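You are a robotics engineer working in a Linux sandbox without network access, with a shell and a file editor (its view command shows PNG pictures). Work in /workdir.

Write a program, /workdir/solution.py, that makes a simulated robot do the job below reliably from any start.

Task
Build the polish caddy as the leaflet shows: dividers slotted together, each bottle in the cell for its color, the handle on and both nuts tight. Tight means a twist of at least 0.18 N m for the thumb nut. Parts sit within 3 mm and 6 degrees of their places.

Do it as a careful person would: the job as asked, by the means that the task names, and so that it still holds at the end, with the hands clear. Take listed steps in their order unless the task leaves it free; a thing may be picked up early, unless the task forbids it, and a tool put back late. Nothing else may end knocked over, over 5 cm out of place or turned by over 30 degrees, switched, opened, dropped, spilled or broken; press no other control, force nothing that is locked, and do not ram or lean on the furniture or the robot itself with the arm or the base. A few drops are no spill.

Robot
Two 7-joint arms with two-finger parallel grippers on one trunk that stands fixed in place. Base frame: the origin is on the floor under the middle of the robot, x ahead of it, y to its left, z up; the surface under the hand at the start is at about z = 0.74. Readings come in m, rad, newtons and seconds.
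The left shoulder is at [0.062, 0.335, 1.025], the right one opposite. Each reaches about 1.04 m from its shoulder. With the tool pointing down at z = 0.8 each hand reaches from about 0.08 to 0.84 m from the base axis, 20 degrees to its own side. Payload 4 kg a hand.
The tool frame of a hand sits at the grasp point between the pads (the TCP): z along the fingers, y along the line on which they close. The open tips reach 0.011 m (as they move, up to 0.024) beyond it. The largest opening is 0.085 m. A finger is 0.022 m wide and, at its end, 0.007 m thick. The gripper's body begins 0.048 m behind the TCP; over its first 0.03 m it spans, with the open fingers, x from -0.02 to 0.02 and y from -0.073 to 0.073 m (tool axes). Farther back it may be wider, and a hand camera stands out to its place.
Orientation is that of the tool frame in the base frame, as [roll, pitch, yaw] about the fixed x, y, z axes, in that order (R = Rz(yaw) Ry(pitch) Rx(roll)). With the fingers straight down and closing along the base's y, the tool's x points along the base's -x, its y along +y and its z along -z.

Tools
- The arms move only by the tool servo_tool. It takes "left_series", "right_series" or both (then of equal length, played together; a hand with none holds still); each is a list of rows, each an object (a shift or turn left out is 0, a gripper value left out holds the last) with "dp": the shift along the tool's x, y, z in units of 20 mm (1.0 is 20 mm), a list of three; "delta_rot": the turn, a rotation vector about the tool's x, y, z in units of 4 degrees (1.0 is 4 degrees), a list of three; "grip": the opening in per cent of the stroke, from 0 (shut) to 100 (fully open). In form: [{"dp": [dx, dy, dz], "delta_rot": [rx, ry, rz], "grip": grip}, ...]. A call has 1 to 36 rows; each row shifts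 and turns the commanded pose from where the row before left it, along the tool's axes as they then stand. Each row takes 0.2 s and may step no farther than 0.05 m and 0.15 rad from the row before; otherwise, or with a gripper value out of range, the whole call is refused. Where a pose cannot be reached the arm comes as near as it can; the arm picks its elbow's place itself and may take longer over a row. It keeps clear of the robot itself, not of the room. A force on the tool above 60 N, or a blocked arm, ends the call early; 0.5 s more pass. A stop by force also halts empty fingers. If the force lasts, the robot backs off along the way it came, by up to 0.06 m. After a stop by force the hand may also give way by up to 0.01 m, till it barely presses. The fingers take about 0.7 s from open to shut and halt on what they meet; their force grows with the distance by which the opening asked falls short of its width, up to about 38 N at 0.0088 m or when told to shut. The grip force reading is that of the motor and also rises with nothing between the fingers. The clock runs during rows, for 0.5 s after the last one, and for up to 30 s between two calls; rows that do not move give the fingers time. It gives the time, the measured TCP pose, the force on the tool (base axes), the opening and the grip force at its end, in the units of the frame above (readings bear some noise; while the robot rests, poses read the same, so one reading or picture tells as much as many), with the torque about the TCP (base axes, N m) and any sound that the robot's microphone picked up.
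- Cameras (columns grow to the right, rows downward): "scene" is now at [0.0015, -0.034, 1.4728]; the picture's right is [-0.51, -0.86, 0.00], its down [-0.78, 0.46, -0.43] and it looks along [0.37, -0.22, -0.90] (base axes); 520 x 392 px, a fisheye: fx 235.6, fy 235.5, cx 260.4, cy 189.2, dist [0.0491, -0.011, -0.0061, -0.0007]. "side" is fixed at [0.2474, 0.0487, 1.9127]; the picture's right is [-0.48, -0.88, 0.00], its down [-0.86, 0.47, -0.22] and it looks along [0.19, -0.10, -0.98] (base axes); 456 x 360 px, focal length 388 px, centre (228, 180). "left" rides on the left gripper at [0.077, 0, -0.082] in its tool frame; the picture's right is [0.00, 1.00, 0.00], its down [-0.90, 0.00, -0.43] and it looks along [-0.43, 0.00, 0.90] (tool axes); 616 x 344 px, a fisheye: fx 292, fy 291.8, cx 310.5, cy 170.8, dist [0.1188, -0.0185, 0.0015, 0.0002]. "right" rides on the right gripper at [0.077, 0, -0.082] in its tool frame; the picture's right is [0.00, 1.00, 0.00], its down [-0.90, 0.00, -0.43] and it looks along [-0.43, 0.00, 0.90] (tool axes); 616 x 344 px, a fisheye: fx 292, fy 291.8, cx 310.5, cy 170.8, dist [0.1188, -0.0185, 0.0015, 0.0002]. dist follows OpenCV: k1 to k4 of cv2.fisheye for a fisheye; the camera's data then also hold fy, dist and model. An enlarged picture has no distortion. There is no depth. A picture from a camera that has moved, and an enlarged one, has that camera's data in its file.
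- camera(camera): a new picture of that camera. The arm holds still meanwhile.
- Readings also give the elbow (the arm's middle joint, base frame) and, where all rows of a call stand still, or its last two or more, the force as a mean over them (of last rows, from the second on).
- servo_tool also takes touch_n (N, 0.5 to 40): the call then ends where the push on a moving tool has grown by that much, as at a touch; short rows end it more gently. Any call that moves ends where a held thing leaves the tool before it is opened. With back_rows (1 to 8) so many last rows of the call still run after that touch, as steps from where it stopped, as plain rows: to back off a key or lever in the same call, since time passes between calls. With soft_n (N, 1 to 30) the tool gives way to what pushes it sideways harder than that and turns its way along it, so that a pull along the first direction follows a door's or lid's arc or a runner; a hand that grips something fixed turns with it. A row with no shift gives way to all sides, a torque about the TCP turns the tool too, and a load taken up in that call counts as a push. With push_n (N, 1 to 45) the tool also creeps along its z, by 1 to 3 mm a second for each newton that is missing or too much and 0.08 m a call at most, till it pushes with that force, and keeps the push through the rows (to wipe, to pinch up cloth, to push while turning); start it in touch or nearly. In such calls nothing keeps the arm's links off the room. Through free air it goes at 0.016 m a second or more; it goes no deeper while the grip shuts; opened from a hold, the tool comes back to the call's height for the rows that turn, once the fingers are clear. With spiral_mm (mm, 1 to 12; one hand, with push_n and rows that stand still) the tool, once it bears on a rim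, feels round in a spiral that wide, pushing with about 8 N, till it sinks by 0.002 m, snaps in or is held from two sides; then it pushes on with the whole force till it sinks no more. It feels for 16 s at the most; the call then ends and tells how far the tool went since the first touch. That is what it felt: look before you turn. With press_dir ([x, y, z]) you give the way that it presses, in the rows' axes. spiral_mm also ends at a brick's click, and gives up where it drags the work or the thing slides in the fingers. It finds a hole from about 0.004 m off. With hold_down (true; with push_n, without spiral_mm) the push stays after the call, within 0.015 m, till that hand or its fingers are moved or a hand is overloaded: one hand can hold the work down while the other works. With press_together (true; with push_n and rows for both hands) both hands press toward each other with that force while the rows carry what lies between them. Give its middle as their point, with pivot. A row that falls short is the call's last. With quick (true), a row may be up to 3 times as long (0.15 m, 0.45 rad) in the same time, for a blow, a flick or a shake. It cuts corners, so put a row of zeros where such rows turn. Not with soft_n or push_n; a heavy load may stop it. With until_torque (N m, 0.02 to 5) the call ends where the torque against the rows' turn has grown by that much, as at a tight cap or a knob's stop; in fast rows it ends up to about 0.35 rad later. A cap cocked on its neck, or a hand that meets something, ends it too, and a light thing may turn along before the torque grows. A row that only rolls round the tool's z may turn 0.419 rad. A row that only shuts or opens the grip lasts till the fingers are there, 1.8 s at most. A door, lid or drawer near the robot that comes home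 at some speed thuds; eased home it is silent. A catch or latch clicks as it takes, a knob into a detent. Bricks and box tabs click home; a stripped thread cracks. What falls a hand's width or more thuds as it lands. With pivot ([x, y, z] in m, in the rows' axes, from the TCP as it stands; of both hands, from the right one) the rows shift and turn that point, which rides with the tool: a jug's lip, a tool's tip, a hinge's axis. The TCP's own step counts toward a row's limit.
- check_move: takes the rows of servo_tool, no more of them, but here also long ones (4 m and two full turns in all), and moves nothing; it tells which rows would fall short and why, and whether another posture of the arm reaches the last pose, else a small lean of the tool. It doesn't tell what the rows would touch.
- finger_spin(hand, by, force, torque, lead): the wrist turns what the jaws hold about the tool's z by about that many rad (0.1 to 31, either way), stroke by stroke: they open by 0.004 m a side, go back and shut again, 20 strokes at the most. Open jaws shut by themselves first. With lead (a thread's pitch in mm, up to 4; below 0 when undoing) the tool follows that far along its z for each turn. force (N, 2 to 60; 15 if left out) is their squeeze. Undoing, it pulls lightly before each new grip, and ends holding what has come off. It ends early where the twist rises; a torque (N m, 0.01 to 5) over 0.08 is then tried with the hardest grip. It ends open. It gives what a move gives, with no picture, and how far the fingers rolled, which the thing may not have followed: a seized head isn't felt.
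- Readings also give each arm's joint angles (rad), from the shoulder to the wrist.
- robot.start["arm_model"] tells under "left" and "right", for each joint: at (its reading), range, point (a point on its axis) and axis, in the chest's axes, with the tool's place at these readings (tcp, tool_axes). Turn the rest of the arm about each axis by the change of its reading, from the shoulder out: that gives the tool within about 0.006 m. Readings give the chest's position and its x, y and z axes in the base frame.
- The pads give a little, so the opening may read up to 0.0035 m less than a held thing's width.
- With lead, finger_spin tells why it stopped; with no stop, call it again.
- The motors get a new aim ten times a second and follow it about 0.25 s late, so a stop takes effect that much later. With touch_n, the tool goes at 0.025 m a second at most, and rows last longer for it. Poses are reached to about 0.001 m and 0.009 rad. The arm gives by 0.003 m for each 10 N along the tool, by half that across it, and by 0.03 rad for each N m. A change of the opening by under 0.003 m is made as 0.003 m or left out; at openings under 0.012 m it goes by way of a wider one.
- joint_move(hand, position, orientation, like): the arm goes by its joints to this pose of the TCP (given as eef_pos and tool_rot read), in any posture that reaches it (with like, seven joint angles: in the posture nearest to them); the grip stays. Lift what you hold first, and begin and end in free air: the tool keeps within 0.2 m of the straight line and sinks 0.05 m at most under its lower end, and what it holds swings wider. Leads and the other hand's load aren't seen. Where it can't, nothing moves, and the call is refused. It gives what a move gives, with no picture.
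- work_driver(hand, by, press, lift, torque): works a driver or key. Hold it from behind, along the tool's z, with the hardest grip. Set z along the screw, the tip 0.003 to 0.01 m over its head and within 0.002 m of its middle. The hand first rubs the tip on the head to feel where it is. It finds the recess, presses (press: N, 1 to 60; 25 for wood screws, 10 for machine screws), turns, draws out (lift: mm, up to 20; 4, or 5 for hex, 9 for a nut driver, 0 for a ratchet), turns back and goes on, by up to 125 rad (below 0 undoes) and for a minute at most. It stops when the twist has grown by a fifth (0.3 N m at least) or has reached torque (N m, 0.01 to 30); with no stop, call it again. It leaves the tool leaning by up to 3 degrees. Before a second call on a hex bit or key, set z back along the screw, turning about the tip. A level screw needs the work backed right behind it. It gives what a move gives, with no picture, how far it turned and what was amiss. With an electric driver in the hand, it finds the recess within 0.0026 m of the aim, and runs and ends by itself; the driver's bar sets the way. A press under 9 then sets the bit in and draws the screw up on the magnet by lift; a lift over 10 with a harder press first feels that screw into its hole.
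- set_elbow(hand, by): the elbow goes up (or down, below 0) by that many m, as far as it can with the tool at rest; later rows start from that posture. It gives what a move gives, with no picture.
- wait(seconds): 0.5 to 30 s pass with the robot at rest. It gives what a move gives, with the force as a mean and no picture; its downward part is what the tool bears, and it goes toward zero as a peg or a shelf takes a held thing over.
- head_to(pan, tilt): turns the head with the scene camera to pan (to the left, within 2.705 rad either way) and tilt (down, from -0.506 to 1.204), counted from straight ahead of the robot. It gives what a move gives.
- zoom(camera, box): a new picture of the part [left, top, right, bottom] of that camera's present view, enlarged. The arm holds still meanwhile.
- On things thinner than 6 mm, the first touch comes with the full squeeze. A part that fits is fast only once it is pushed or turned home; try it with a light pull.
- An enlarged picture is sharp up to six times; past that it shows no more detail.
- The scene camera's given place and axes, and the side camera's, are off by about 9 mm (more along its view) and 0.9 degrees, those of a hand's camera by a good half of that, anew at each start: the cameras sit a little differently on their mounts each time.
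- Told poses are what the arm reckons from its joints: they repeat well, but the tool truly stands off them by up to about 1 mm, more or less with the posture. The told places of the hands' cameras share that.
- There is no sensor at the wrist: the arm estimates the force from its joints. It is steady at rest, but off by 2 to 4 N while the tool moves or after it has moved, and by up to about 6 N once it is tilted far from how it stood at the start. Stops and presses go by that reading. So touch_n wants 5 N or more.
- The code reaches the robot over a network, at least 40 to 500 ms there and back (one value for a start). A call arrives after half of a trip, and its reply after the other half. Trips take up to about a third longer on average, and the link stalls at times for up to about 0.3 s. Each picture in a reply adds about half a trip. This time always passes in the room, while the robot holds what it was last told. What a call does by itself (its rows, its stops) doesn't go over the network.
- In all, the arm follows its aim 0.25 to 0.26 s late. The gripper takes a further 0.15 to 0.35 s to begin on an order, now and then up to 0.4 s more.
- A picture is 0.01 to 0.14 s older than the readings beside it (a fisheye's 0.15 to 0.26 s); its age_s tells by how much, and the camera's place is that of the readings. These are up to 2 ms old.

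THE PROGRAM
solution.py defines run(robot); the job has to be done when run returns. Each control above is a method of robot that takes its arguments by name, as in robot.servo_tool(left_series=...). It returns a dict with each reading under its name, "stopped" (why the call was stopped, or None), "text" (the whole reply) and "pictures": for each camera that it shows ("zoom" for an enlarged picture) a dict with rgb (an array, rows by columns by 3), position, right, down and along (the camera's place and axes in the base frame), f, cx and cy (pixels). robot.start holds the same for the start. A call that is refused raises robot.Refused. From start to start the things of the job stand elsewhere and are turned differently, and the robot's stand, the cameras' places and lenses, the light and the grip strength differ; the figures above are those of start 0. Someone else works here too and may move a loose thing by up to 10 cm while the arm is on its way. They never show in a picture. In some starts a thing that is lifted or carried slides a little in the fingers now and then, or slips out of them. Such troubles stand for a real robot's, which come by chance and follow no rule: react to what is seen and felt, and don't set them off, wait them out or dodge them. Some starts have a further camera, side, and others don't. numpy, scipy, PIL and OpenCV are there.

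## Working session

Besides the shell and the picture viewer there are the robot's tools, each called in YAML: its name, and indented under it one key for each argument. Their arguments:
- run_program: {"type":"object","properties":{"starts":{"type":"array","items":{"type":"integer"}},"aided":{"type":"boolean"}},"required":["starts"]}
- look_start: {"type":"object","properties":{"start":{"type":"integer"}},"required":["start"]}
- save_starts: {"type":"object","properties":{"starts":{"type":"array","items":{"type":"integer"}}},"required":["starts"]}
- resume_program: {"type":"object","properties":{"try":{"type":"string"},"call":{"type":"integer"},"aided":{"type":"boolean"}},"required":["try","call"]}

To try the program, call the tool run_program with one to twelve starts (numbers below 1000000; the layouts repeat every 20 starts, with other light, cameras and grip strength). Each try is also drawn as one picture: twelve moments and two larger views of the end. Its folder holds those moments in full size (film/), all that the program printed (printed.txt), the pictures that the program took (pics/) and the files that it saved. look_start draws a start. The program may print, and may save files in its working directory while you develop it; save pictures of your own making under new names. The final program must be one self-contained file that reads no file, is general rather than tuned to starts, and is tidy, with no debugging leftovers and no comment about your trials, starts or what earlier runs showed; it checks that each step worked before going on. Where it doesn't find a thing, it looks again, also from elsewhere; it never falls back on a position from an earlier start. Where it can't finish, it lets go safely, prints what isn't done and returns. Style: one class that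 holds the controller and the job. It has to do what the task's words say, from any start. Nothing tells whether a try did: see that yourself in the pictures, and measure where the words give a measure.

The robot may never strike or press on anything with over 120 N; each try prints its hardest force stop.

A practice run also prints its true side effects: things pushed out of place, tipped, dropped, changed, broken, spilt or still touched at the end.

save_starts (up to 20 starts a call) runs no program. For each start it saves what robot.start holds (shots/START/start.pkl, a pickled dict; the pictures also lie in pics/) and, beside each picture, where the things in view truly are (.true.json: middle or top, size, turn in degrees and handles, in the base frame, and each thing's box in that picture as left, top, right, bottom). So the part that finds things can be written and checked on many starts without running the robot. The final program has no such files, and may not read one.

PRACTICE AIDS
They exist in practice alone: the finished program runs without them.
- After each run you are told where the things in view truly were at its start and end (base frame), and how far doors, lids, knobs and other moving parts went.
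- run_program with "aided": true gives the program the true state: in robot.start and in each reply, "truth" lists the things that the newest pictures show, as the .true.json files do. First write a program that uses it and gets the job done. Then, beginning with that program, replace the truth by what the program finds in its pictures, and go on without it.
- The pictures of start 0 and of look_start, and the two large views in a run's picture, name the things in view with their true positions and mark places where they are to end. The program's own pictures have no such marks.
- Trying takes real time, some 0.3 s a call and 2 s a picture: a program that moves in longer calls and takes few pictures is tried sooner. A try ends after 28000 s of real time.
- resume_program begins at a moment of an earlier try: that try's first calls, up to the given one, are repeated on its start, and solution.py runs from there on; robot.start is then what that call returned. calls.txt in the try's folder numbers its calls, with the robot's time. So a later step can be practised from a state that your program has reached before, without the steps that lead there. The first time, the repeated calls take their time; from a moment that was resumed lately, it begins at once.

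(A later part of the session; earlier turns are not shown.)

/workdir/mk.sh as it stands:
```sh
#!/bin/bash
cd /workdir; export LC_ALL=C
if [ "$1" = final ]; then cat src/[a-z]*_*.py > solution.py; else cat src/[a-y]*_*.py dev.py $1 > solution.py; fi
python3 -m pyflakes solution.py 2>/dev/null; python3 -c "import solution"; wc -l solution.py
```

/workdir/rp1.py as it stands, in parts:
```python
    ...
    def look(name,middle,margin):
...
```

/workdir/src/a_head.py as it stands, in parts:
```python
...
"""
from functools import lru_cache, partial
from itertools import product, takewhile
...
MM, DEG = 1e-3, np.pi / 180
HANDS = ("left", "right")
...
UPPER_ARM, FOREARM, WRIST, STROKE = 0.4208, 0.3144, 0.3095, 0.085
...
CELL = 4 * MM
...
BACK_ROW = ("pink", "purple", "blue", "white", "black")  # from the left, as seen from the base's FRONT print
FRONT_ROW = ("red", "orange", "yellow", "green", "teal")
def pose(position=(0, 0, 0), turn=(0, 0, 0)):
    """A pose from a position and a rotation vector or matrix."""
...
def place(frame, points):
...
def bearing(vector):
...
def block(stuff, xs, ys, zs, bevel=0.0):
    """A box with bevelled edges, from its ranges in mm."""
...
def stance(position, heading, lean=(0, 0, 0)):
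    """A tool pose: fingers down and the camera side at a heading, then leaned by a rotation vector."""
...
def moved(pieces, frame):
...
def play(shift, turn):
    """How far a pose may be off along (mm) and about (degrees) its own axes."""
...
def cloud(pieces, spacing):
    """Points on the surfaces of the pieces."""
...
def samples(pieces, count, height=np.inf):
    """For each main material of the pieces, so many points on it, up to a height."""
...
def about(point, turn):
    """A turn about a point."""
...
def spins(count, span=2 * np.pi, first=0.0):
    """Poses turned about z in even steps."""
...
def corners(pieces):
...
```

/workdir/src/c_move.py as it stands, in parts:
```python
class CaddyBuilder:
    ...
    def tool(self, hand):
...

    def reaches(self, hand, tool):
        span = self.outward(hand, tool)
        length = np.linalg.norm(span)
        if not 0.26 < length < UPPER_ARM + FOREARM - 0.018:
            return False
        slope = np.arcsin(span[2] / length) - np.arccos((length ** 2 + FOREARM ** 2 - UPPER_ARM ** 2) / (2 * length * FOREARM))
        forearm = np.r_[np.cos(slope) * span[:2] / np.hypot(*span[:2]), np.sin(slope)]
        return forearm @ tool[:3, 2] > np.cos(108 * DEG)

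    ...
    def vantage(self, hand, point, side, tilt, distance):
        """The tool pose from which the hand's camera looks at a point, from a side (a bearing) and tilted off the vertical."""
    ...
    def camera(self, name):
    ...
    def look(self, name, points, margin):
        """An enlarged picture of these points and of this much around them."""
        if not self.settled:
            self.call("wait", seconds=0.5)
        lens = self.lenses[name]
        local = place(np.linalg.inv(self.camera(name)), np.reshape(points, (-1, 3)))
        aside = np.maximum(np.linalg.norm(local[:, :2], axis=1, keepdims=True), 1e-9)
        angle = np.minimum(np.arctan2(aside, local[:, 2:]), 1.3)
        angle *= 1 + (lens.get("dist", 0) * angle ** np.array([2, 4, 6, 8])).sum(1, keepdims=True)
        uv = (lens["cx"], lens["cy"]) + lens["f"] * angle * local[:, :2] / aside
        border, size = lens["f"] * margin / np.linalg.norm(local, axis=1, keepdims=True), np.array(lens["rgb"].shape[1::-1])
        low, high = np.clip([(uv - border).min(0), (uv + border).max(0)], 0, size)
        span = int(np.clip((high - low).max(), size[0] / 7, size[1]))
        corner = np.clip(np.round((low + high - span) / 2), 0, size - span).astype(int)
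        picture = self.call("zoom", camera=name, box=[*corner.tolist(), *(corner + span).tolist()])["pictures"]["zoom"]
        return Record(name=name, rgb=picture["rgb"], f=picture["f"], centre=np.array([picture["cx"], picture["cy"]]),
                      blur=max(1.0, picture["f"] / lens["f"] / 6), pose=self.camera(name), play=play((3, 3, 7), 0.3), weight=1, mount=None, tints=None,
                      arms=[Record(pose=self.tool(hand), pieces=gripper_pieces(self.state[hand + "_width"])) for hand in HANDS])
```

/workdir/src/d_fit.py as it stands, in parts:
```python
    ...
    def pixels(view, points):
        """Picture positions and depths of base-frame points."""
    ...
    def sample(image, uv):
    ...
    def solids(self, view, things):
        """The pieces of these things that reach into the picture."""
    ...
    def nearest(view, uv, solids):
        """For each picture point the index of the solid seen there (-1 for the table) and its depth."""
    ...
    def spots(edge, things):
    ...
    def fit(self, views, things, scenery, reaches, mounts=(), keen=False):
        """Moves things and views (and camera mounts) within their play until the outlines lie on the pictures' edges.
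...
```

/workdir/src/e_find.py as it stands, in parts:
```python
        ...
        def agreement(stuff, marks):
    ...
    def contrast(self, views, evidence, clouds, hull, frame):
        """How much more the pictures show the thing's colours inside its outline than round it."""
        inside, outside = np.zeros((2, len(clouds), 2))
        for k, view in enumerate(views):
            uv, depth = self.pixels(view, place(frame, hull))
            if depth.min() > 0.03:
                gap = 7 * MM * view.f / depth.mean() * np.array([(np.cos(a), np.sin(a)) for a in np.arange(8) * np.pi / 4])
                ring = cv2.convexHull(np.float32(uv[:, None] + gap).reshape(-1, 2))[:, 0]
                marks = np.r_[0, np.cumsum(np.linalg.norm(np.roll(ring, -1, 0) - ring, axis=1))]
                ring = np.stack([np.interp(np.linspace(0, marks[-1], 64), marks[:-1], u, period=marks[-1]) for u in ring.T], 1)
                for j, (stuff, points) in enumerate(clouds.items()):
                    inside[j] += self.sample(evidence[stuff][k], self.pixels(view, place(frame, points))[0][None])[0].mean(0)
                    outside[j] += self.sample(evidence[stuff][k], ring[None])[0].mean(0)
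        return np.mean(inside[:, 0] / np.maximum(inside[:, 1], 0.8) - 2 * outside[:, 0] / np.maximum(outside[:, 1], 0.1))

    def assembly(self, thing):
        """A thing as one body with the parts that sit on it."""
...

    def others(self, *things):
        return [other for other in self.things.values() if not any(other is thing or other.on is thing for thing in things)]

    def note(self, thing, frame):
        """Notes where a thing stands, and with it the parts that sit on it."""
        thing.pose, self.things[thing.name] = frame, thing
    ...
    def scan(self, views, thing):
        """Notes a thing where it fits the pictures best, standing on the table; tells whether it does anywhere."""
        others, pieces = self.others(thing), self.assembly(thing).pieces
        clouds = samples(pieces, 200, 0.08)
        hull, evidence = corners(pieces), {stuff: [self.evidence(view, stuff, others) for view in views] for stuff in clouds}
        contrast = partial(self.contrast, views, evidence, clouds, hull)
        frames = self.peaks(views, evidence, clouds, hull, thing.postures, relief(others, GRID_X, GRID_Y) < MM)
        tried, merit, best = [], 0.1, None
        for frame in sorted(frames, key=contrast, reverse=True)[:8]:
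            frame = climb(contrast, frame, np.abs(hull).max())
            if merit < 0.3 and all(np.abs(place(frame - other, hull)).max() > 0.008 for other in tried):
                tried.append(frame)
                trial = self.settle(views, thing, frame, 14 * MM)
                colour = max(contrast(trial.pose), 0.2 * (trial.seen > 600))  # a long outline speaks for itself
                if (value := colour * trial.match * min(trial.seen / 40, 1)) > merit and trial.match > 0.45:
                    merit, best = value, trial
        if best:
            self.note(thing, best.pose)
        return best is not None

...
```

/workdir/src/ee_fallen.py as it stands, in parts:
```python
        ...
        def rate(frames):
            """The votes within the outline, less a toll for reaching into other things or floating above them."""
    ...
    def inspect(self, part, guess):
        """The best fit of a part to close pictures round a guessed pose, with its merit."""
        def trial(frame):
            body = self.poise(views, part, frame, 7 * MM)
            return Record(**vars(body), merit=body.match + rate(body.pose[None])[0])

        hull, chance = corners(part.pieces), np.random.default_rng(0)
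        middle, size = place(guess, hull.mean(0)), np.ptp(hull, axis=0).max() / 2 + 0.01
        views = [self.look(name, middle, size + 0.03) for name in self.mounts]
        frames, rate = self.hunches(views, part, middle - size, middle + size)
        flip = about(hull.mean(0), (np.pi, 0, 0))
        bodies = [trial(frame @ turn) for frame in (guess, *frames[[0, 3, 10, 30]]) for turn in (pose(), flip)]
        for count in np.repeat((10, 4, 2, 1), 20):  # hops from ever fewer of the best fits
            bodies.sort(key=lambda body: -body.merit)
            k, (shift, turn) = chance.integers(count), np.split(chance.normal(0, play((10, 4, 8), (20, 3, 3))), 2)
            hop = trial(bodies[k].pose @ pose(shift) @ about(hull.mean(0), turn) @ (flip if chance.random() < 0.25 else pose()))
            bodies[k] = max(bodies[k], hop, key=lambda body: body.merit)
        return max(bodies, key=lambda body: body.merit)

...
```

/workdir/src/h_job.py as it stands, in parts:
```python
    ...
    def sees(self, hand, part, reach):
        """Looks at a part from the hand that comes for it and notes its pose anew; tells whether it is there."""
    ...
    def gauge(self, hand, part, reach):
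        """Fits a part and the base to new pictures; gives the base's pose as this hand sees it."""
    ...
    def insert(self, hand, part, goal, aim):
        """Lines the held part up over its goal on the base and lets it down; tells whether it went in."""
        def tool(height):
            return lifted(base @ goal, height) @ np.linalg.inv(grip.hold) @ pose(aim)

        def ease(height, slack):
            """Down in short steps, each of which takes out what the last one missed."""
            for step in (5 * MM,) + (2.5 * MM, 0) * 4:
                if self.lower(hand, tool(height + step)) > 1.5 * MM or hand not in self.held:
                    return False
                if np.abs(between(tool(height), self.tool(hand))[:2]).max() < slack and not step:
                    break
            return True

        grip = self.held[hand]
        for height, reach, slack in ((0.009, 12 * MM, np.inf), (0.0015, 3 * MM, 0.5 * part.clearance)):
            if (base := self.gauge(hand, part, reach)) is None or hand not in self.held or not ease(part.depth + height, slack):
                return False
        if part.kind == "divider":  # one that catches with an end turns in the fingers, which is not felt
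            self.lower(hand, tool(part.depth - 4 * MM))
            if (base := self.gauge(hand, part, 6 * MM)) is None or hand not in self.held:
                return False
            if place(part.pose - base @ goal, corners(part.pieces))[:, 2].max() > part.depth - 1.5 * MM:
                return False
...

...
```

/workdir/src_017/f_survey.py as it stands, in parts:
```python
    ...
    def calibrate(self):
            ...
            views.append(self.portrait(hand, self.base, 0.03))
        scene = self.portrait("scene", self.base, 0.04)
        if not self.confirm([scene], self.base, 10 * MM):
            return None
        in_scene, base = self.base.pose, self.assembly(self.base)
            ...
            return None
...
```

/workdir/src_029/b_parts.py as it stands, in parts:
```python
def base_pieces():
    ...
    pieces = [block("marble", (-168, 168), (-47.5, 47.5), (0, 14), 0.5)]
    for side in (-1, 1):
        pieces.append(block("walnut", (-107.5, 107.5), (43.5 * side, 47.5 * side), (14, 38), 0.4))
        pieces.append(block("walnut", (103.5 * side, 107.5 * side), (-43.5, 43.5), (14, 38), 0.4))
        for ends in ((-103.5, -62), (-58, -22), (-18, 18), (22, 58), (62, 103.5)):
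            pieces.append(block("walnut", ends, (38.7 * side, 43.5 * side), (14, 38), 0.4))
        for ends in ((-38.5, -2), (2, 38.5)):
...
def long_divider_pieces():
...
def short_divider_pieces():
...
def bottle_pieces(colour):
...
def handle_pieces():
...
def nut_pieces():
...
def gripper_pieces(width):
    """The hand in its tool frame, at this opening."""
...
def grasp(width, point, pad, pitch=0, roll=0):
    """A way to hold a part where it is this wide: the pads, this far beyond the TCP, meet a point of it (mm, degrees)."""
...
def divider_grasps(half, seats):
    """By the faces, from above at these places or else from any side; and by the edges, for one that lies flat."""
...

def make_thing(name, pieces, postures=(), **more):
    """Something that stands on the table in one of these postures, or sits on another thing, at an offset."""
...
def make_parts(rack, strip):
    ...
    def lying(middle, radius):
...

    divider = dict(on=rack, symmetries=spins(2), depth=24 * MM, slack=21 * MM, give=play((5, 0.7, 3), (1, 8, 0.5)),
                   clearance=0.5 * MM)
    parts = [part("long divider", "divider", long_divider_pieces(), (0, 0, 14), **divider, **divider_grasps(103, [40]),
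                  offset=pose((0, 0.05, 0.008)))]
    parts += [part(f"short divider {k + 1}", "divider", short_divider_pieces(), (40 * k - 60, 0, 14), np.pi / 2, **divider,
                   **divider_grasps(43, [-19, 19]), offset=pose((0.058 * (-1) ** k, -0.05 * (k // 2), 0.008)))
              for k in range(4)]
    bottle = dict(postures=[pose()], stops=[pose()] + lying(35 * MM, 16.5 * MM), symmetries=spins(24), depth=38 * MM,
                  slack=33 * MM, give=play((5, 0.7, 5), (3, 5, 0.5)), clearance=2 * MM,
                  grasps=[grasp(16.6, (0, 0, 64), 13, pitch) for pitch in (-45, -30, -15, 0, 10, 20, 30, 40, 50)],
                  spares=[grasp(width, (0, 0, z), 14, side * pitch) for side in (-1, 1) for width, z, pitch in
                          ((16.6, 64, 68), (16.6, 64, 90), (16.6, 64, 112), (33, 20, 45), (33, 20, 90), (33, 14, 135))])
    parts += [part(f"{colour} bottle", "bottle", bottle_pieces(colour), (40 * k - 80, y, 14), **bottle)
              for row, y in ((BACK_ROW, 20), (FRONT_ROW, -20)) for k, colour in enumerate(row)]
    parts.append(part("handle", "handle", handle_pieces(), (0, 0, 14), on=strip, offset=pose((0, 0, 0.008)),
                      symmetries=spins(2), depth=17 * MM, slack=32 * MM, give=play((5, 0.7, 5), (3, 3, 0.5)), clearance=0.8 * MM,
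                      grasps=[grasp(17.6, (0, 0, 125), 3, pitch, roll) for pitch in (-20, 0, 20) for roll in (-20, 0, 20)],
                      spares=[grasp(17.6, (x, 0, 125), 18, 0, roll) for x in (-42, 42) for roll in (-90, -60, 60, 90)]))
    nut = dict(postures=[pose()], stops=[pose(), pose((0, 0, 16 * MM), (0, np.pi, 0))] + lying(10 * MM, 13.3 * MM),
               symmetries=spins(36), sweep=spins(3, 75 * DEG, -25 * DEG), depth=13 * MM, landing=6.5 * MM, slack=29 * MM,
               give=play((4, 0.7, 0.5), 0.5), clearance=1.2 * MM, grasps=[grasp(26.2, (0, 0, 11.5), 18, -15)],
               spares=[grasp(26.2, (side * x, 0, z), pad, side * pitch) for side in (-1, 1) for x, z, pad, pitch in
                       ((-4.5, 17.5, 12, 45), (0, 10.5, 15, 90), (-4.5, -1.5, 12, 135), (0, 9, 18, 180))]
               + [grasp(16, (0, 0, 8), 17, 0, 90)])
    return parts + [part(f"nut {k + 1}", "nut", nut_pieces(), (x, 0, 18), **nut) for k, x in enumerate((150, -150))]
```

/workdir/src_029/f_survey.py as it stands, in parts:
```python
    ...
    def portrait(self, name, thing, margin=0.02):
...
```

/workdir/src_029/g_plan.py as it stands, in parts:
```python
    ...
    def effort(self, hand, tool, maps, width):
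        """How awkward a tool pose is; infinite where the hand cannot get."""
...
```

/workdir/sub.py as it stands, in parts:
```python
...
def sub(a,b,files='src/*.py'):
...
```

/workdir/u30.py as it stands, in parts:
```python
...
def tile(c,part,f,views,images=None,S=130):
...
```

```bash
cd /workdir; awk 'length>120{print FILENAME":"FNR":"length}' src/*.py | wc -l; awk 'length>120{print FILENAME":"FNR": "$0}' src/*.py; python3 -m pyflakes --version; python3 -m black --version; python3 -m pycodestyle --version
```

```text
53
src/a_head.py:156:     clouds = {stuff: cloud([part for part in pieces if part.stuff == stuff], CELL) for stuff in sorted({part.stuff for part in pieces})}
src/b_parts.py:77:         for half, thick, span in ((11.5, 7.5, (tip - 6, tip)), (11.5, 14, (tip - 38, tip - 6)), (20, 38, (-48, tip - 36))):
src/b_parts.py:84:     return np.vstack([cloud([part], max(3 * MM, np.ptp(part.points, axis=0).max() / 18)) for part in gripper_pieces(width)])
src/b_parts.py:88:     """A way to hold a part where it is this wide: the pads, this far beyond the TCP, meet a point of it (mm, degrees)."""
src/b_parts.py:95:     sides = [(pitch, np.sign(np.round((-np.sin(pitch * DEG), np.cos(pitch * DEG)), 3))) for pitch in np.arange(-180, 180, 22.5)]
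src/b_parts.py:99:     return dict(grasps=[grasp(3, (x, 0, 29), 14, pitch) for x in seats for pitch in range(-40, 41, 10)], spares=faces + edges)
src/b_parts.py:104:     return Record(**{**dict(name=name, pieces=pieces, postures=postures, pose=None, former=None, on=None, offset=None), **more})
src/b_parts.py:126:     parts += [part(f"short divider {k + 1}", "divider", short_divider_pieces(), (40 * k - 60, 0, 14), np.pi / 2, **divider,
src/b_parts.py:137:                       symmetries=spins(2), depth=17 * MM, slack=32 * MM, give=play((5, 0.7, 5), (3, 3, 0.5)), clearance=0.8 * MM,
src/b_parts.py:138:                       grasps=[grasp(17.6, (0, 0, 125), 3, pitch, roll) for pitch in (-20, 0, 20) for roll in (-20, 0, 20)],
src/b_parts.py:141:                symmetries=spins(36), sweep=spins(3, 75 * DEG, -25 * DEG), depth=13 * MM, landing=6.5 * MM, slack=29 * MM,
src/c_move.py:35:         return pose(self.state[hand + "_eef_pos"], Rotation.from_euler("xyz", self.state[hand + "_tool_rot"]).as_matrix())
src/c_move.py:50:         slope = np.arcsin(span[2] / length) - np.arccos((length ** 2 + FOREARM ** 2 - UPPER_ARM ** 2) / (2 * length * FOREARM))
src/c_move.py:66:         The way counts from where the tool is, or from the pose last asked of it, so that a tool held fast builds up no strain.
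src/c_move.py:95:         return [stance(self.shoulders[hand] + (radius * np.cos(side), radius * np.sin(side), height), side + twist, lean)
src/c_move.py:104:         """The tool pose from which the hand's camera looks at a point, from a side (a bearing) and tilted off the vertical."""
src/c_move.py:114:         return self.vantage(hand, middle, bearing(away), np.arccos(away[2] / np.linalg.norm(away)), np.linalg.norm(away))
src/c_move.py:128:         """A height map to stay above when under way: over any bottle, and over the handle while its place is not known."""
src/c_move.py:178:         border, size = lens["f"] * margin / np.linalg.norm(local, axis=1, keepdims=True), np.array(lens["rgb"].shape[1::-1])
src/c_move.py:184:                       blur=max(1.0, picture["f"] / lens["f"] / 6), pose=self.camera(name), play=play((3, 3, 7), 0.3), weight=1, mount=None, tints=None,
src/c_move.py:185:                       arms=[Record(pose=self.tool(hand), pieces=gripper_pieces(self.state[hand + "_width"])) for hand in HANDS])
src/d_fit.py:86:         """At each offset along the outline's normals, how well the picture shows the expected step, and how steep it is."""
src/d_fit.py:125:         close = np.abs(offsets[1:-1] - offsets[merit.argmax(1) + 1, None]) <= 1.5 * edge.view.blur  # tints draw an edge to its dark side
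src/d_fit.py:153:                     weight = edge.view.weight * edge.trust * edge.strength / (3 * spread) ** 2 / (1 + (edge.miss / spread) ** 2) ** 2
src/e_find.py:61:                 total = sum(self.sample(image, self.pixels(view, grid)[0]) for view, image in zip(views, evidence[stuff]))
src/e_find.py:72:             cv2.fillConvexPoly(hidden, cv2.convexHull(np.int32(place(posture, hull) @ [[0, 1], [1, 0], [0, 0.7]] / CELL + pad)), 1)
src/e_find.py:74:             scores = [np.maximum(agreement(stuff, points) - 1.5 * agreement(stuff, around), 0) for stuff, points in marks.items()]
src/e_find.py:86:                 gap = 7 * MM * view.f / depth.mean() * np.array([(np.cos(a), np.sin(a)) for a in np.arange(8) * np.pi / 4])
src/e_find.py:89:                 ring = np.stack([np.interp(np.linspace(0, marks[-1], 64), marks[:-1], u, period=marks[-1]) for u in ring.T], 1)
src/e_find.py:91:                     inside[j] += self.sample(evidence[stuff][k], self.pixels(view, place(frame, points))[0][None])[0].mean(0)
src/e_find.py:93:         return np.mean(inside[:, 0] / np.maximum(inside[:, 1], 0.8) - 2 * outside[:, 0] / np.maximum(outside[:, 1], 0.1))
src/e_find.py:101:         return [other for other in self.things.values() if not any(other is thing or other.on is thing for thing in things)]
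src/e_find.py:124:         self.fit([Record(**vars(view)) for view in views], [trial], self.others(thing), np.geomspace(reach, 1.5 * MM, 5))
src/e_find.py:137:         hull, evidence = corners(pieces), {stuff: [self.evidence(view, stuff, others) for view in views] for stuff in clouds}
src/ee_fallen.py:55:         best, nudges, size = rate(frames), np.tile(np.eye(4), (count, 1, 1)), np.linalg.norm(points - middle, axis=1).max()
src/ee_fallen.py:86:             hop = trial(bodies[k].pose @ pose(shift) @ about(hull.mean(0), turn) @ (flip if chance.random() < 0.25 else pose()))
src/f_survey.py:45:         scene, in_scene, base = self.portrait("scene", self.base, 0.04), self.assembly(self.base), self.assembly(self.base)
src/f_survey.py:51:         base.pose = max((self.base.pose @ turn for turn in spins(2)), key=lambda frame: frame[:3, 0] @ in_scene.pose[:3, 0])
src/f_survey.py:65:         """How much fine print a picture shows on the base's front, if the base stands so; None without a clear sight."""
src/f_survey.py:66:         face = place(frame, np.stack(np.broadcast_arrays(np.arange(-24, 24, 0.5), -47.5, np.arange(3.5, 11, 0.5)[:, None]), 2) * MM)
src/f_survey.py:69:         if -frame[:3, 1] @ sight / (sight @ sight) * view.f * MM < 0.5 or (uv < 0).any() or (uv > view.rgb.shape[1::-1]).any():
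src/f_survey.py:71:         if (self.nearest(view, uv.reshape(-1, 2), self.solids(view, self.others(self.base) + view.arms))[1] < depth.ravel()).mean() > 0.02:
src/g_plan.py:17:         """For each hand and grasp that can be at a part in this pose, the least effort and the symmetry that gives it."""
src/g_plan.py:20:             efforts = [max(self.effort(hand, frame @ turn @ swept @ way.pose, maps, way.width + slack) for swept in sweep)
src/g_plan.py:23:                 found[hand, k] = Record(hand=hand, grasp=way, effort=min(efforts), turn=part.symmetries[np.argmin(efforts)])
src/g_plan.py:29:         plans = [Record(hand=take.hand, grasp=take.grasp, turn=take.turn, put=puts[key], effort=take.effort + puts[key].effort)
src/g_plan.py:44:         return sorted((spot for spot in spots if spots[spot] >= needed), key=lambda spot: np.linalg.norm(spot - part.pose[:3, 3]))
src/h_job.py:9:         """A tool pose drawn back from a part: up along the pads, or straight back while the other hand holds the part."""
src/h_job.py:31:         views = [self.look(name, points, 0.045 if name == hand else 0.07) for name in sorted(self.mounts, key=hand.__eq__)]
src/h_job.py:57:             if part.name not in self.things or not self.sees(hand, part, reach) or np.abs(part.pose - planned)[:3, 3].max() > 0.012:
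src/h_job.py:109:         """Pushes a divider that lies between the rack's rails along them, till one end stands out far enough to be pinched."""
src/h_job.py:132:         pivot, give = (self.tool(hand) @ pose((0, 0, 0.013)), part.give) if hand in self.held else (part.pose, play((2, 2, 4), 2))
src/h_job.py:161:             if (base := self.gauge(hand, part, reach)) is None or hand not in self.held or not ease(part.depth + height, slack):
python3.13: No module named pyflakes
python3.13: No module named black
python3.13: No module named pycodestyle
```

```bash
cd /workdir; cat sub.py; cat > /tmp/p.py <<'EOF'
from sub import sub
sub('''    clouds = {stuff: cloud([part for part in pieces if part.stuff == stuff], CELL) for stuff in sorted({part.stuff for part in pieces})}
''','''    stuffs = sorted({part.stuff for part in pieces})
    clouds = {stuff: cloud([part for part in pieces if part.stuff == stuff], CELL) for stuff in stuffs}
''')
sub('''    for side in (-1, 1):
        for half, thick, span in ((11.5, 7.5, (tip - 6, tip)), (11.5, 14, (tip - 38, tip - 6)), (20, 38, (-48, tip - 36))):
            pieces.append(block("robot", (-half, half), (gap * side, (gap + thick) * side), span))
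    return pieces
''','''    finger = ((11.5, 7.5, (tip - 6, tip)), (11.5, 14, (tip - 38, tip - 6)), (20, 38, (-48, tip - 36)))
    return pieces + [block("robot", (-half, half), (gap * side, (gap + thick) * side), span)
                     for side in (-1, 1) for half, thick, span in finger]
''')
sub('''    return np.vstack([cloud([part], max(3 * MM, np.ptp(part.points, axis=0).max() / 18)) for part in gripper_pieces(width)])
''','''    return np.vstack([cloud([part], max(3 * MM, np.ptp(part.points, axis=0).max() / 18))
                      for part in gripper_pieces(width)])
''')
sub('"""A way to hold a part where it is this wide: the pads, this far beyond the TCP, meet a point of it (mm, degrees)."""','"""A hold on a part where it is this wide: the pads, this far past the TCP, meet a point of it (mm, degrees)."""')
sub('''    sides = [(pitch, np.sign(np.round((-np.sin(pitch * DEG), np.cos(pitch * DEG)), 3))) for pitch in np.arange(-180, 180, 22.5)]
''','''    tops = [grasp(3, (x, 0, 29), 14, pitch) for x in seats for pitch in range(-40, 41, 10)]
    sides = [(pitch, np.sign(np.round((-np.sin(pitch * DEG), np.cos(pitch * DEG)), 3)))
             for pitch in np.arange(-180, 180, 22.5)]
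''')
sub("dict(grasps=[grasp(3, (x, 0, 29), 14, pitch) for x in seats for pitch in range(-40, 41, 10)], spares=faces + edges)","dict(grasps=tops, spares=faces + edges)")
sub('''def make_thing(name, pieces, postures=(), **more):''','''def make_thing(name, pieces, postures=(), on=None, offset=None, **more):''')
sub('''    return Record(**{**dict(name=name, pieces=pieces, postures=postures, pose=None, former=None, on=None, offset=None), **more})''',
    '''    return Record(name=name, pieces=pieces, postures=postures, on=on, offset=offset, pose=None, former=None, **more)''')
old=open('src/b_parts.py').read(); a=old.index('    divider = dict(on=rack'); 
new='''    divider = dict(on=rack, symmetries=spins(2), depth=24 * MM, slack=21 * MM, give=play((5, 0.7, 3), (1, 8, 0.5)),
                   clearance=0.5 * MM)
    bottle = dict(postures=[pose()], stops=[pose()] + lying(35 * MM, 16.5 * MM), symmetries=spins(24), depth=38 * MM,
                  slack=33 * MM, give=play((5, 0.7, 5), (3, 5, 0.5)), clearance=2 * MM,
                  grasps=[grasp(16.6, (0, 0, 64), 13, pitch) for pitch in (-45, -30, -15, 0, 10, 20, 30, 40, 50)],
                  spares=[grasp(width, (0, 0, z), 14, side * pitch) for side in (-1, 1) for width, z, pitch in
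                          ((16.6, 64, 68), (16.6, 64, 90), (16.6, 64, 112), (33, 20, 45), (33, 20, 90), (33, 14, 135))])
    handle = dict(on=strip, offset=pose((0, 0, 0.008)), symmetries=spins(2), depth=17 * MM, slack=32 * MM,
                  give=play((5, 0.7, 5), (3, 3, 0.5)), clearance=0.8 * MM,
                  grasps=[grasp(17.6, (0, 0, 125), 3, pitch, roll) for pitch in (-20, 0, 20) for roll in (-20, 0, 20)],
                  spares=[grasp(17.6, (x, 0, 125), 18, 0, roll) for x in (-42, 42) for roll in (-90, -60, 60, 90)])
    nut = dict(postures=[pose()], stops=[pose(), pose((0, 0, 16 * MM), (0, np.pi, 0))] + lying(10 * MM, 13.3 * MM),
               symmetries=spins(36), sweep=spins(3, 75 * DEG, -25 * DEG), depth=13 * MM, landing=6.5 * MM,
               slack=29 * MM, give=play((4, 0.7, 0.5), 0.5), clearance=1.2 * MM,
               grasps=[grasp(26.2, (0, 0, 11.5), 18, -15)],
               spares=[grasp(26.2, (side * x, 0, z), pad, side * pitch) for side in (-1, 1) for x, z, pad, pitch in
                       ((-4.5, 17.5, 12, 45), (0, 10.5, 15, 90), (-4.5, -1.5, 12, 135), (0, 9, 18, 180))]
               + [grasp(16, (0, 0, 8), 17, 0, 90)])
    return [
        part("long divider", "divider", long_divider_pieces(), (0, 0, 14), offset=pose((0, 0.05, 0.008)),
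             **divider, **divider_grasps(103, [40])),
        *(part(f"short divider {k + 1}", "divider", short_divider_pieces(), (40 * k - 60, 0, 14), np.pi / 2,
               offset=pose((0.058 * (-1) ** k, -0.05 * (k // 2), 0.008)), **divider, **divider_grasps(43, [-19, 19]))
          for k in range(4)),
        *(part(f"{colour} bottle", "bottle", bottle_pieces(colour), (40 * k - 80, y, 14), **bottle)
          for row, y in ((BACK_ROW, 20), (FRONT_ROW, -20)) for k, colour in enumerate(row)),
        part("handle", "handle", handle_pieces(), (0, 0, 14), **handle),
        *(part(f"nut {k + 1}", "nut", nut_pieces(), (x, 0, 18), **nut) for k, x in enumerate((150, -150)))]
'''
open('src/b_parts.py','w').write(old[:a]+new)
sub('''        return pose(self.state[hand + "_eef_pos"], Rotation.from_euler("xyz", self.state[hand + "_tool_rot"]).as_matrix())
''','''        turn = Rotation.from_euler("xyz", self.state[hand + "_tool_rot"])
        return pose(self.state[hand + "_eef_pos"], turn.as_matrix())
''')
sub('''    def reaches(self, hand, tool):
''','''    def reaches(self, hand, tool):
        """Tells whether the arm gets to a pose with its elbow up and its wrist not bent too far."""
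''')
sub('''        slope = np.arcsin(span[2] / length) - np.arccos((length ** 2 + FOREARM ** 2 - UPPER_ARM ** 2) / (2 * length * FOREARM))
''','''        dip = np.arccos((length ** 2 + FOREARM ** 2 - UPPER_ARM ** 2) / (2 * length * FOREARM))
        slope = np.arcsin(span[2] / length) - dip
''')
sub('''The way counts from where the tool is, or from the pose last asked of it, so that a tool held fast builds up no strain.''','''The way counts from where the tool is, or from the pose last asked of it: then a tool that
        is held fast builds up no strain.''')
sub('''        return [stance(self.shoulders[hand] + (radius * np.cos(side), radius * np.sin(side), height), side + twist, lean)
                @ pose((0, 0, WRIST)) for radius, side, height, twist, *lean in np.linspace(start, end, count)]''',
'''        return [stance(self.shoulders[hand] + (radius * np.cos(side), radius * np.sin(side), z), side + twist, lean)
                @ pose((0, 0, WRIST)) for radius, side, z, twist, *lean in np.linspace(start, end, count)]''')
sub('''"""The tool pose from which the hand's camera looks at a point, from a side (a bearing) and tilted off the vertical."""''','''"""The tool pose in which the hand's camera looks at a point from a bearing, tilted off the vertical."""''')
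sub('''        return self.vantage(hand, middle, bearing(away), np.arccos(away[2] / np.linalg.norm(away)), np.linalg.norm(away))
''','''        distance = np.linalg.norm(away)
        return self.vantage(hand, middle, bearing(away), np.arccos(away[2] / distance), distance)
''')
sub('"""A height map to stay above when under way: over any bottle, and over the handle while its place is not known."""','"""A height map to stay above under way: over any bottle, and over the handle while its place is unknown."""')
sub('''        border, size = lens["f"] * margin / np.linalg.norm(local, axis=1, keepdims=True), np.array(lens["rgb"].shape[1::-1])
''','''        border = lens["f"] * margin / np.linalg.norm(local, axis=1, keepdims=True)
        size = np.array(lens["rgb"].shape[1::-1])
''')
sub('''        return Record(name=name, rgb=picture["rgb"], f=picture["f"], centre=np.array([picture["cx"], picture["cy"]]),
                      blur=max(1.0, picture["f"] / lens["f"] / 6), pose=self.camera(name), play=play((3, 3, 7), 0.3), weight=1, mount=None, tints=None,
                      arms=[Record(pose=self.tool(hand), pieces=gripper_pieces(self.state[hand + "_width"])) for hand in HANDS])''',
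'''        arms = [Record(pose=self.tool(hand), pieces=gripper_pieces(self.state[hand + "_width"])) for hand in HANDS]
        return Record(name=name, rgb=picture["rgb"], f=picture["f"], centre=np.array([picture["cx"], picture["cy"]]),
                      blur=max(1.0, picture["f"] / lens["f"] / 6), pose=self.camera(name), play=play((3, 3, 7), 0.3),
                      arms=arms, weight=1, mount=None, tints=None)''')
sub('''"""At each offset along the outline's normals, how well the picture shows the expected step, and how steep it is."""''','''"""At each offset along the outline's normals, how well the picture shows the expected step, and how steeply."""''')
sub('''        close = np.abs(offsets[1:-1] - offsets[merit.argmax(1) + 1, None]) <= 1.5 * edge.view.blur  # tints draw an edge to its dark side
''','''        # Tints draw an edge toward its dark side, so its exact place is taken from the plain colours.
        close = np.abs(offsets[1:-1] - offsets[merit.argmax(1) + 1, None]) <= 1.5 * edge.view.blur
''')
sub('''                    weight = edge.view.weight * edge.trust * edge.strength / (3 * spread) ** 2 / (1 + (edge.miss / spread) ** 2) ** 2
''','''                    weight = edge.view.weight * edge.trust * edge.strength / (3 * spread) ** 2
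                    weight /= (1 + (edge.miss / spread) ** 2) ** 2
''')
sub('''                total = sum(self.sample(image, self.pixels(view, grid)[0]) for view, image in zip(views, evidence[stuff]))
''','''                total = sum(self.sample(image, self.pixels(view, grid)[0])
                            for view, image in zip(views, evidence[stuff]))
''')
sub('''            cv2.fillConvexPoly(hidden, cv2.convexHull(np.int32(place(posture, hull) @ [[0, 1], [1, 0], [0, 0.7]] / CELL + pad)), 1)
''','''            shadow = place(posture, hull) @ [[0, 1], [1, 0], [0, 0.7]]
            cv2.fillConvexPoly(hidden, cv2.convexHull(np.int32(shadow / CELL + pad)), 1)
''')
sub('''            scores = [np.maximum(agreement(stuff, points) - 1.5 * agreement(stuff, around), 0) for stuff, points in marks.items()]
            score = free * np.prod(scores, axis=0) ** (1 / len(scores))
''','''            scores = [agreement(stuff, points) - 1.5 * agreement(stuff, around) for stuff, points in marks.items()]
            score = free * np.maximum(scores, 0).prod(0) ** (1 / len(scores))
''')
sub('''        inside, outside = np.zeros((2, len(clouds), 2))
        for k, view in enumerate(views):
            uv, depth = self.pixels(view, place(frame, hull))
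            if depth.min() > 0.03:
                gap = 7 * MM * view.f / depth.mean() * np.array([(np.cos(a), np.sin(a)) for a in np.arange(8) * np.pi / 4])
                ring = cv2.convexHull(np.float32(uv[:, None] + gap).reshape(-1, 2))[:, 0]
                marks = np.r_[0, np.cumsum(np.linalg.norm(np.roll(ring, -1, 0) - ring, axis=1))]
                ring = np.stack([np.interp(np.linspace(0, marks[-1], 64), marks[:-1], u, period=marks[-1]) for u in ring.T], 1)
                for j, (stuff, points) in enumerate(clouds.items()):
                    inside[j] += self.sample(evidence[stuff][k], self.pixels(view, place(frame, points))[0][None])[0].mean(0)
                    outside[j] += self.sample(evidence[stuff][k], ring[None])[0].mean(0)
        return np.mean(inside[:, 0] / np.maximum(inside[:, 1], 0.8) - 2 * outside[:, 0] / np.maximum(outside[:, 1], 0.1))
''','''        inside, outside = np.zeros((2, 2, len(clouds)))
        star = np.array([(np.cos(angle), np.sin(angle)) for angle in np.arange(8) * np.pi / 4])
        for k, view in enumerate(views):
            uv, depth = self.pixels(view, place(frame, hull))
            if depth.min() > 0.03:
                grown = uv[:, None] + star * 7 * MM * view.f / depth.mean()
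                ring = cv2.convexHull(np.float32(grown).reshape(-1, 2))[:, 0]
                marks = np.cumsum(np.linalg.norm(ring - np.roll(ring, 1, 0), axis=1))
                ring = np.dstack([np.interp(np.linspace(0, marks[-1], 64), marks, u, period=marks[-1]) for u in ring.T])
                for j, (stuff, points) in enumerate(clouds.items()):
                    within = self.pixels(view, place(frame, points[None]))[0]
                    inside[:, j] += self.sample(evidence[stuff][k], within).mean((0, 1))
                    outside[:, j] += self.sample(evidence[stuff][k], ring).mean((0, 1))
        return np.mean(inside[0] / np.maximum(inside[1], 0.8) - 2 * outside[0] / np.maximum(outside[1], 0.1))
''')
sub('''    def others(self, *things):
        return [other for other in self.things.values() if not any(other is thing or other.on is thing for thing in things)]
''','''    def others(self, *things):
        """All known things but these and the parts that sit on them."""
        return [other for other in self.things.values()
                if not any(other is thing or other.on is thing for thing in things)]
''')
sub('''        self.fit([Record(**vars(view)) for view in views], [trial], self.others(thing), np.geomspace(reach, 1.5 * MM, 5))
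''','''        self.fit([copy(view) for view in views], [trial], self.others(thing), np.geomspace(reach, 1.5 * MM, 5))
''')
sub('from functools import','from copy import copy\nfrom functools import')
sub('''        clouds = samples(pieces, 200, 0.08)
        hull, evidence = corners(pieces), {stuff: [self.evidence(view, stuff, others) for view in views] for stuff in clouds}
''','''        clouds, hull = samples(pieces, 200, 0.08), corners(pieces)
        evidence = {stuff: [self.evidence(view, stuff, others) for view in views] for stuff in clouds}
''')
sub('''        best, nudges, size = rate(frames), np.tile(np.eye(4), (count, 1, 1)), np.linalg.norm(points - middle, axis=1).max()
''','''        best, nudges = rate(frames), np.tile(np.eye(4), (count, 1, 1))
        size = np.linalg.norm(points - middle, axis=1).max()
''')
sub('''            k, (shift, turn) = chance.integers(count), np.split(chance.normal(0, play((10, 4, 8), (20, 3, 3))), 2)
            hop = trial(bodies[k].pose @ pose(shift) @ about(hull.mean(0), turn) @ (flip if chance.random() < 0.25 else pose()))
            bodies[k] = max(bodies[k], hop, key=lambda body: body.merit)
''','''            k, (shift, turn) = chance.integers(count), np.split(chance.normal(0, play((10, 4, 8), (20, 3, 3))), 2)
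            hop = pose(shift) @ about(hull.mean(0), turn) @ (flip if chance.random() < 0.25 else pose())
            bodies[k] = max(bodies[k], trial(bodies[k].pose @ hop), key=lambda body: body.merit)
''')
sub('''        scene, in_scene, base = self.portrait("scene", self.base, 0.04), self.assembly(self.base), self.assembly(self.base)
''','''        scene = self.portrait("scene", self.base, 0.04)
        in_scene, base = self.assembly(self.base), self.assembly(self.base)
''')
sub('''        base.pose = max((self.base.pose @ turn for turn in spins(2)), key=lambda frame: frame[:3, 0] @ in_scene.pose[:3, 0])
''','''        base.pose = max(self.base.pose @ spins(2), key=lambda frame: frame[:3, 0] @ in_scene.pose[:3, 0])
''')
sub('''        """How much fine print a picture shows on the base's front, if the base stands so; None without a clear sight."""
        face = place(frame, np.stack(np.broadcast_arrays(np.arange(-24, 24, 0.5), -47.5, np.arange(3.5, 11, 0.5)[:, None]), 2) * MM)
        uv, depth = self.pixels(view, face)
        sight = view.pose[:3, 3] - face.mean((0, 1))
        if -frame[:3, 1] @ sight / (sight @ sight) * view.f * MM < 0.5 or (uv < 0).any() or (uv > view.rgb.shape[1::-1]).any():
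            return None
        if (self.nearest(view, uv.reshape(-1, 2), self.solids(view, self.others(self.base) + view.arms))[1] < depth.ravel()).mean() > 0.02:
            return None
''','''        """How much fine print a picture shows on the front of a base that stands so; None without a clear sight."""
        patch = np.broadcast_arrays(np.arange(-24, 24, 0.5), -47.5, np.arange(3.5, 11, 0.5)[:, None])
        face = place(frame, np.stack(patch, 2) * MM)
        uv, depth = self.pixels(view, face)
        sight = view.pose[:3, 3] - face.mean((0, 1))
        detail = -frame[:3, 1] @ sight / (sight @ sight) * view.f * MM  # pixels per mm
        if detail < 0.5 or (uv < 0).any() or (uv > view.rgb.shape[1::-1]).any():
            return None
        limit = self.nearest(view, uv.reshape(-1, 2), self.solids(view, self.others(self.base) + view.arms))[1]
        if (limit < depth.ravel()).mean() > 0.02:
            return None
''')
sub('"""For each hand and grasp that can be at a part in this pose, the least effort and the symmetry that gives it."""','"""For each hand and grasp that can be at a part in this pose, the least effort and the symmetry giving it."""')
sub('''            efforts = [max(self.effort(hand, frame @ turn @ swept @ way.pose, maps, way.width + slack) for swept in sweep)
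                       for turn in part.symmetries]
            if min(efforts) < np.inf:
                found[hand, k] = Record(hand=hand, grasp=way, effort=min(efforts), turn=part.symmetries[np.argmin(efforts)])
''','''            efforts = [max(self.effort(hand, tool, maps, way.width + slack) for tool in frame @ turn @ sweep @ way.pose)
                       for turn in part.symmetries]
            if efforts[best := np.argmin(efforts)] < np.inf:
                found[hand, k] = Record(hand=hand, grasp=way, effort=efforts[best], turn=part.symmetries[best])
''')
sub('''        plans = [Record(hand=take.hand, grasp=take.grasp, turn=take.turn, put=puts[key], effort=take.effort + puts[key].effort)
                 for key, take in takes.items() if key in puts]
''','''        plans = [Record(hand=take.hand, grasp=take.grasp, turn=take.turn, put=put, effort=take.effort + put.effort)
                 for key, take in takes.items() if (put := puts.get(key))]
''')
sub('''        return sorted((spot for spot in spots if spots[spot] >= needed), key=lambda spot: np.linalg.norm(spot - part.pose[:3, 3]))
''','''        roomy = [spot for spot in spots if spots[spot] >= needed]
        return sorted(roomy, key=lambda spot: np.linalg.norm(spot - part.pose[:3, 3]))
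''')
sub('"""A tool pose drawn back from a part: up along the pads, or straight back while the other hand holds the part."""','"""A tool pose drawn back from a part: up along the pads, or straight back while the other hand holds it."""')
sub('''        views = [self.look(name, points, 0.045 if name == hand else 0.07) for name in sorted(self.mounts, key=hand.__eq__)]
''','''        views = [self.look(name, points, 0.07) for name in self.mounts if name != hand]
        views.append(self.look(hand, points, 0.045))
''')
sub('''            if part.name not in self.things or not self.sees(hand, part, reach) or np.abs(part.pose - planned)[:3, 3].max() > 0.012:
''','''            seen = part.name in self.things and self.sees(hand, part, reach)
            if not seen or np.abs(part.pose - planned)[:3, 3].max() > 0.012:
''')
sub('"""Pushes a divider that lies between the rack\'s rails along them, till one end stands out far enough to be pinched."""','"""Pushes a divider that lies between the rack\'s rails along them, till one end stands out to be pinched."""')
sub('''        pivot, give = (self.tool(hand) @ pose((0, 0, 0.013)), part.give) if hand in self.held else (part.pose, play((2, 2, 4), 2))
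        offset = np.linalg.inv(pivot) @ part.pose
        body = Record(pieces=moved(part.pieces, offset), pose=pivot, play=give)
''','''        pivot = self.tool(hand) @ pose((0, 0, 0.013)) if hand in self.held else part.pose
        offset, give = np.linalg.inv(pivot) @ part.pose, part.give if hand in self.held else play((2, 2, 4), 2)
        body = Record(pieces=moved(part.pieces, offset), pose=pivot, play=give)
''')
sub('''            if (base := self.gauge(hand, part, reach)) is None or hand not in self.held or not ease(part.depth + height, slack):
''','''            base = self.gauge(hand, part, reach)
            if base is None or hand not in self.held or not ease(part.depth + height, slack):
''')
EOF
cp -r src /tmp/src_before_tidy; python3 /tmp/p.py; ./mk.sh; awk 'length>120{print FILENAME":"FNR": "$0}' src/*.py; cat /tmp/rp_2.txt
```

```text
import glob
def sub(a,b,files='src/*.py'):
    hits=[f for f in glob.glob(files) if a in open(f).read()]
    assert len(hits)==1 and open(hits[0]).read().count(a)==1,(hits,a)
    s=open(hits[0]).read(); open(hits[0],'w').write(s.replace(a,b))
1665 solution.py
27.0 #134 short tilt 90 z1 True err 1 0 -0 0.90/1.67 0.90/1.67 0.61/0.71 47s
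27.1 #129 short tilt 1 z19 True err 1 -0 0 0.72/0.98 0.63/0.73 0.83/0.77 49s
27.1 #218 short tilt 30 z64 True err 1 0 1 0.82/1.18 0.67/0.84 0.70/0.83 53s
```

```bash
cd /workdir && cat /tmp/rp_2.txt | tail -40; wc -l src/*.py; cat mk.sh; ps aux | grep python | head
```

```text
27.0 #134 short tilt 90 z1 True err 1 0 -0 0.90/1.67 0.90/1.67 0.61/0.71 47s
27.1 #129 short tilt 1 z19 True err 1 -0 0 0.72/0.98 0.63/0.73 0.83/0.77 49s
27.1 #218 short tilt 30 z64 True err 1 0 1 0.82/1.18 0.67/0.84 0.70/0.83 53s
27.2 #75 long  tilt 7 z45 True err 1 -0 0 0.85/1.18 0.83/1.13 0.59/0.68 59s
  216 src/a_head.py
  151 src/b_parts.py
  192 src/c_move.py
  174 src/d_fit.py
  164 src/e_find.py
  106 src/ee_fallen.py
  136 src/f_survey.py
   89 src/g_plan.py
  313 src/h_job.py
    4 src/z_run.py
 1545 total
#!/bin/bash
cd /workdir; export LC_ALL=C
if [ "$1" = final ]; then cat src/[a-z]*_*.py > solution.py; else cat src/[a-y]*_*.py dev.py $1 > solution.py; fi
python3 -m pyflakes solution.py 2>/dev/null; python3 -c "import solution"; wc -l solution.py
agent    25778  0.0  0.0   4320  2672 ?        S    01:58   0:00 grep python
```

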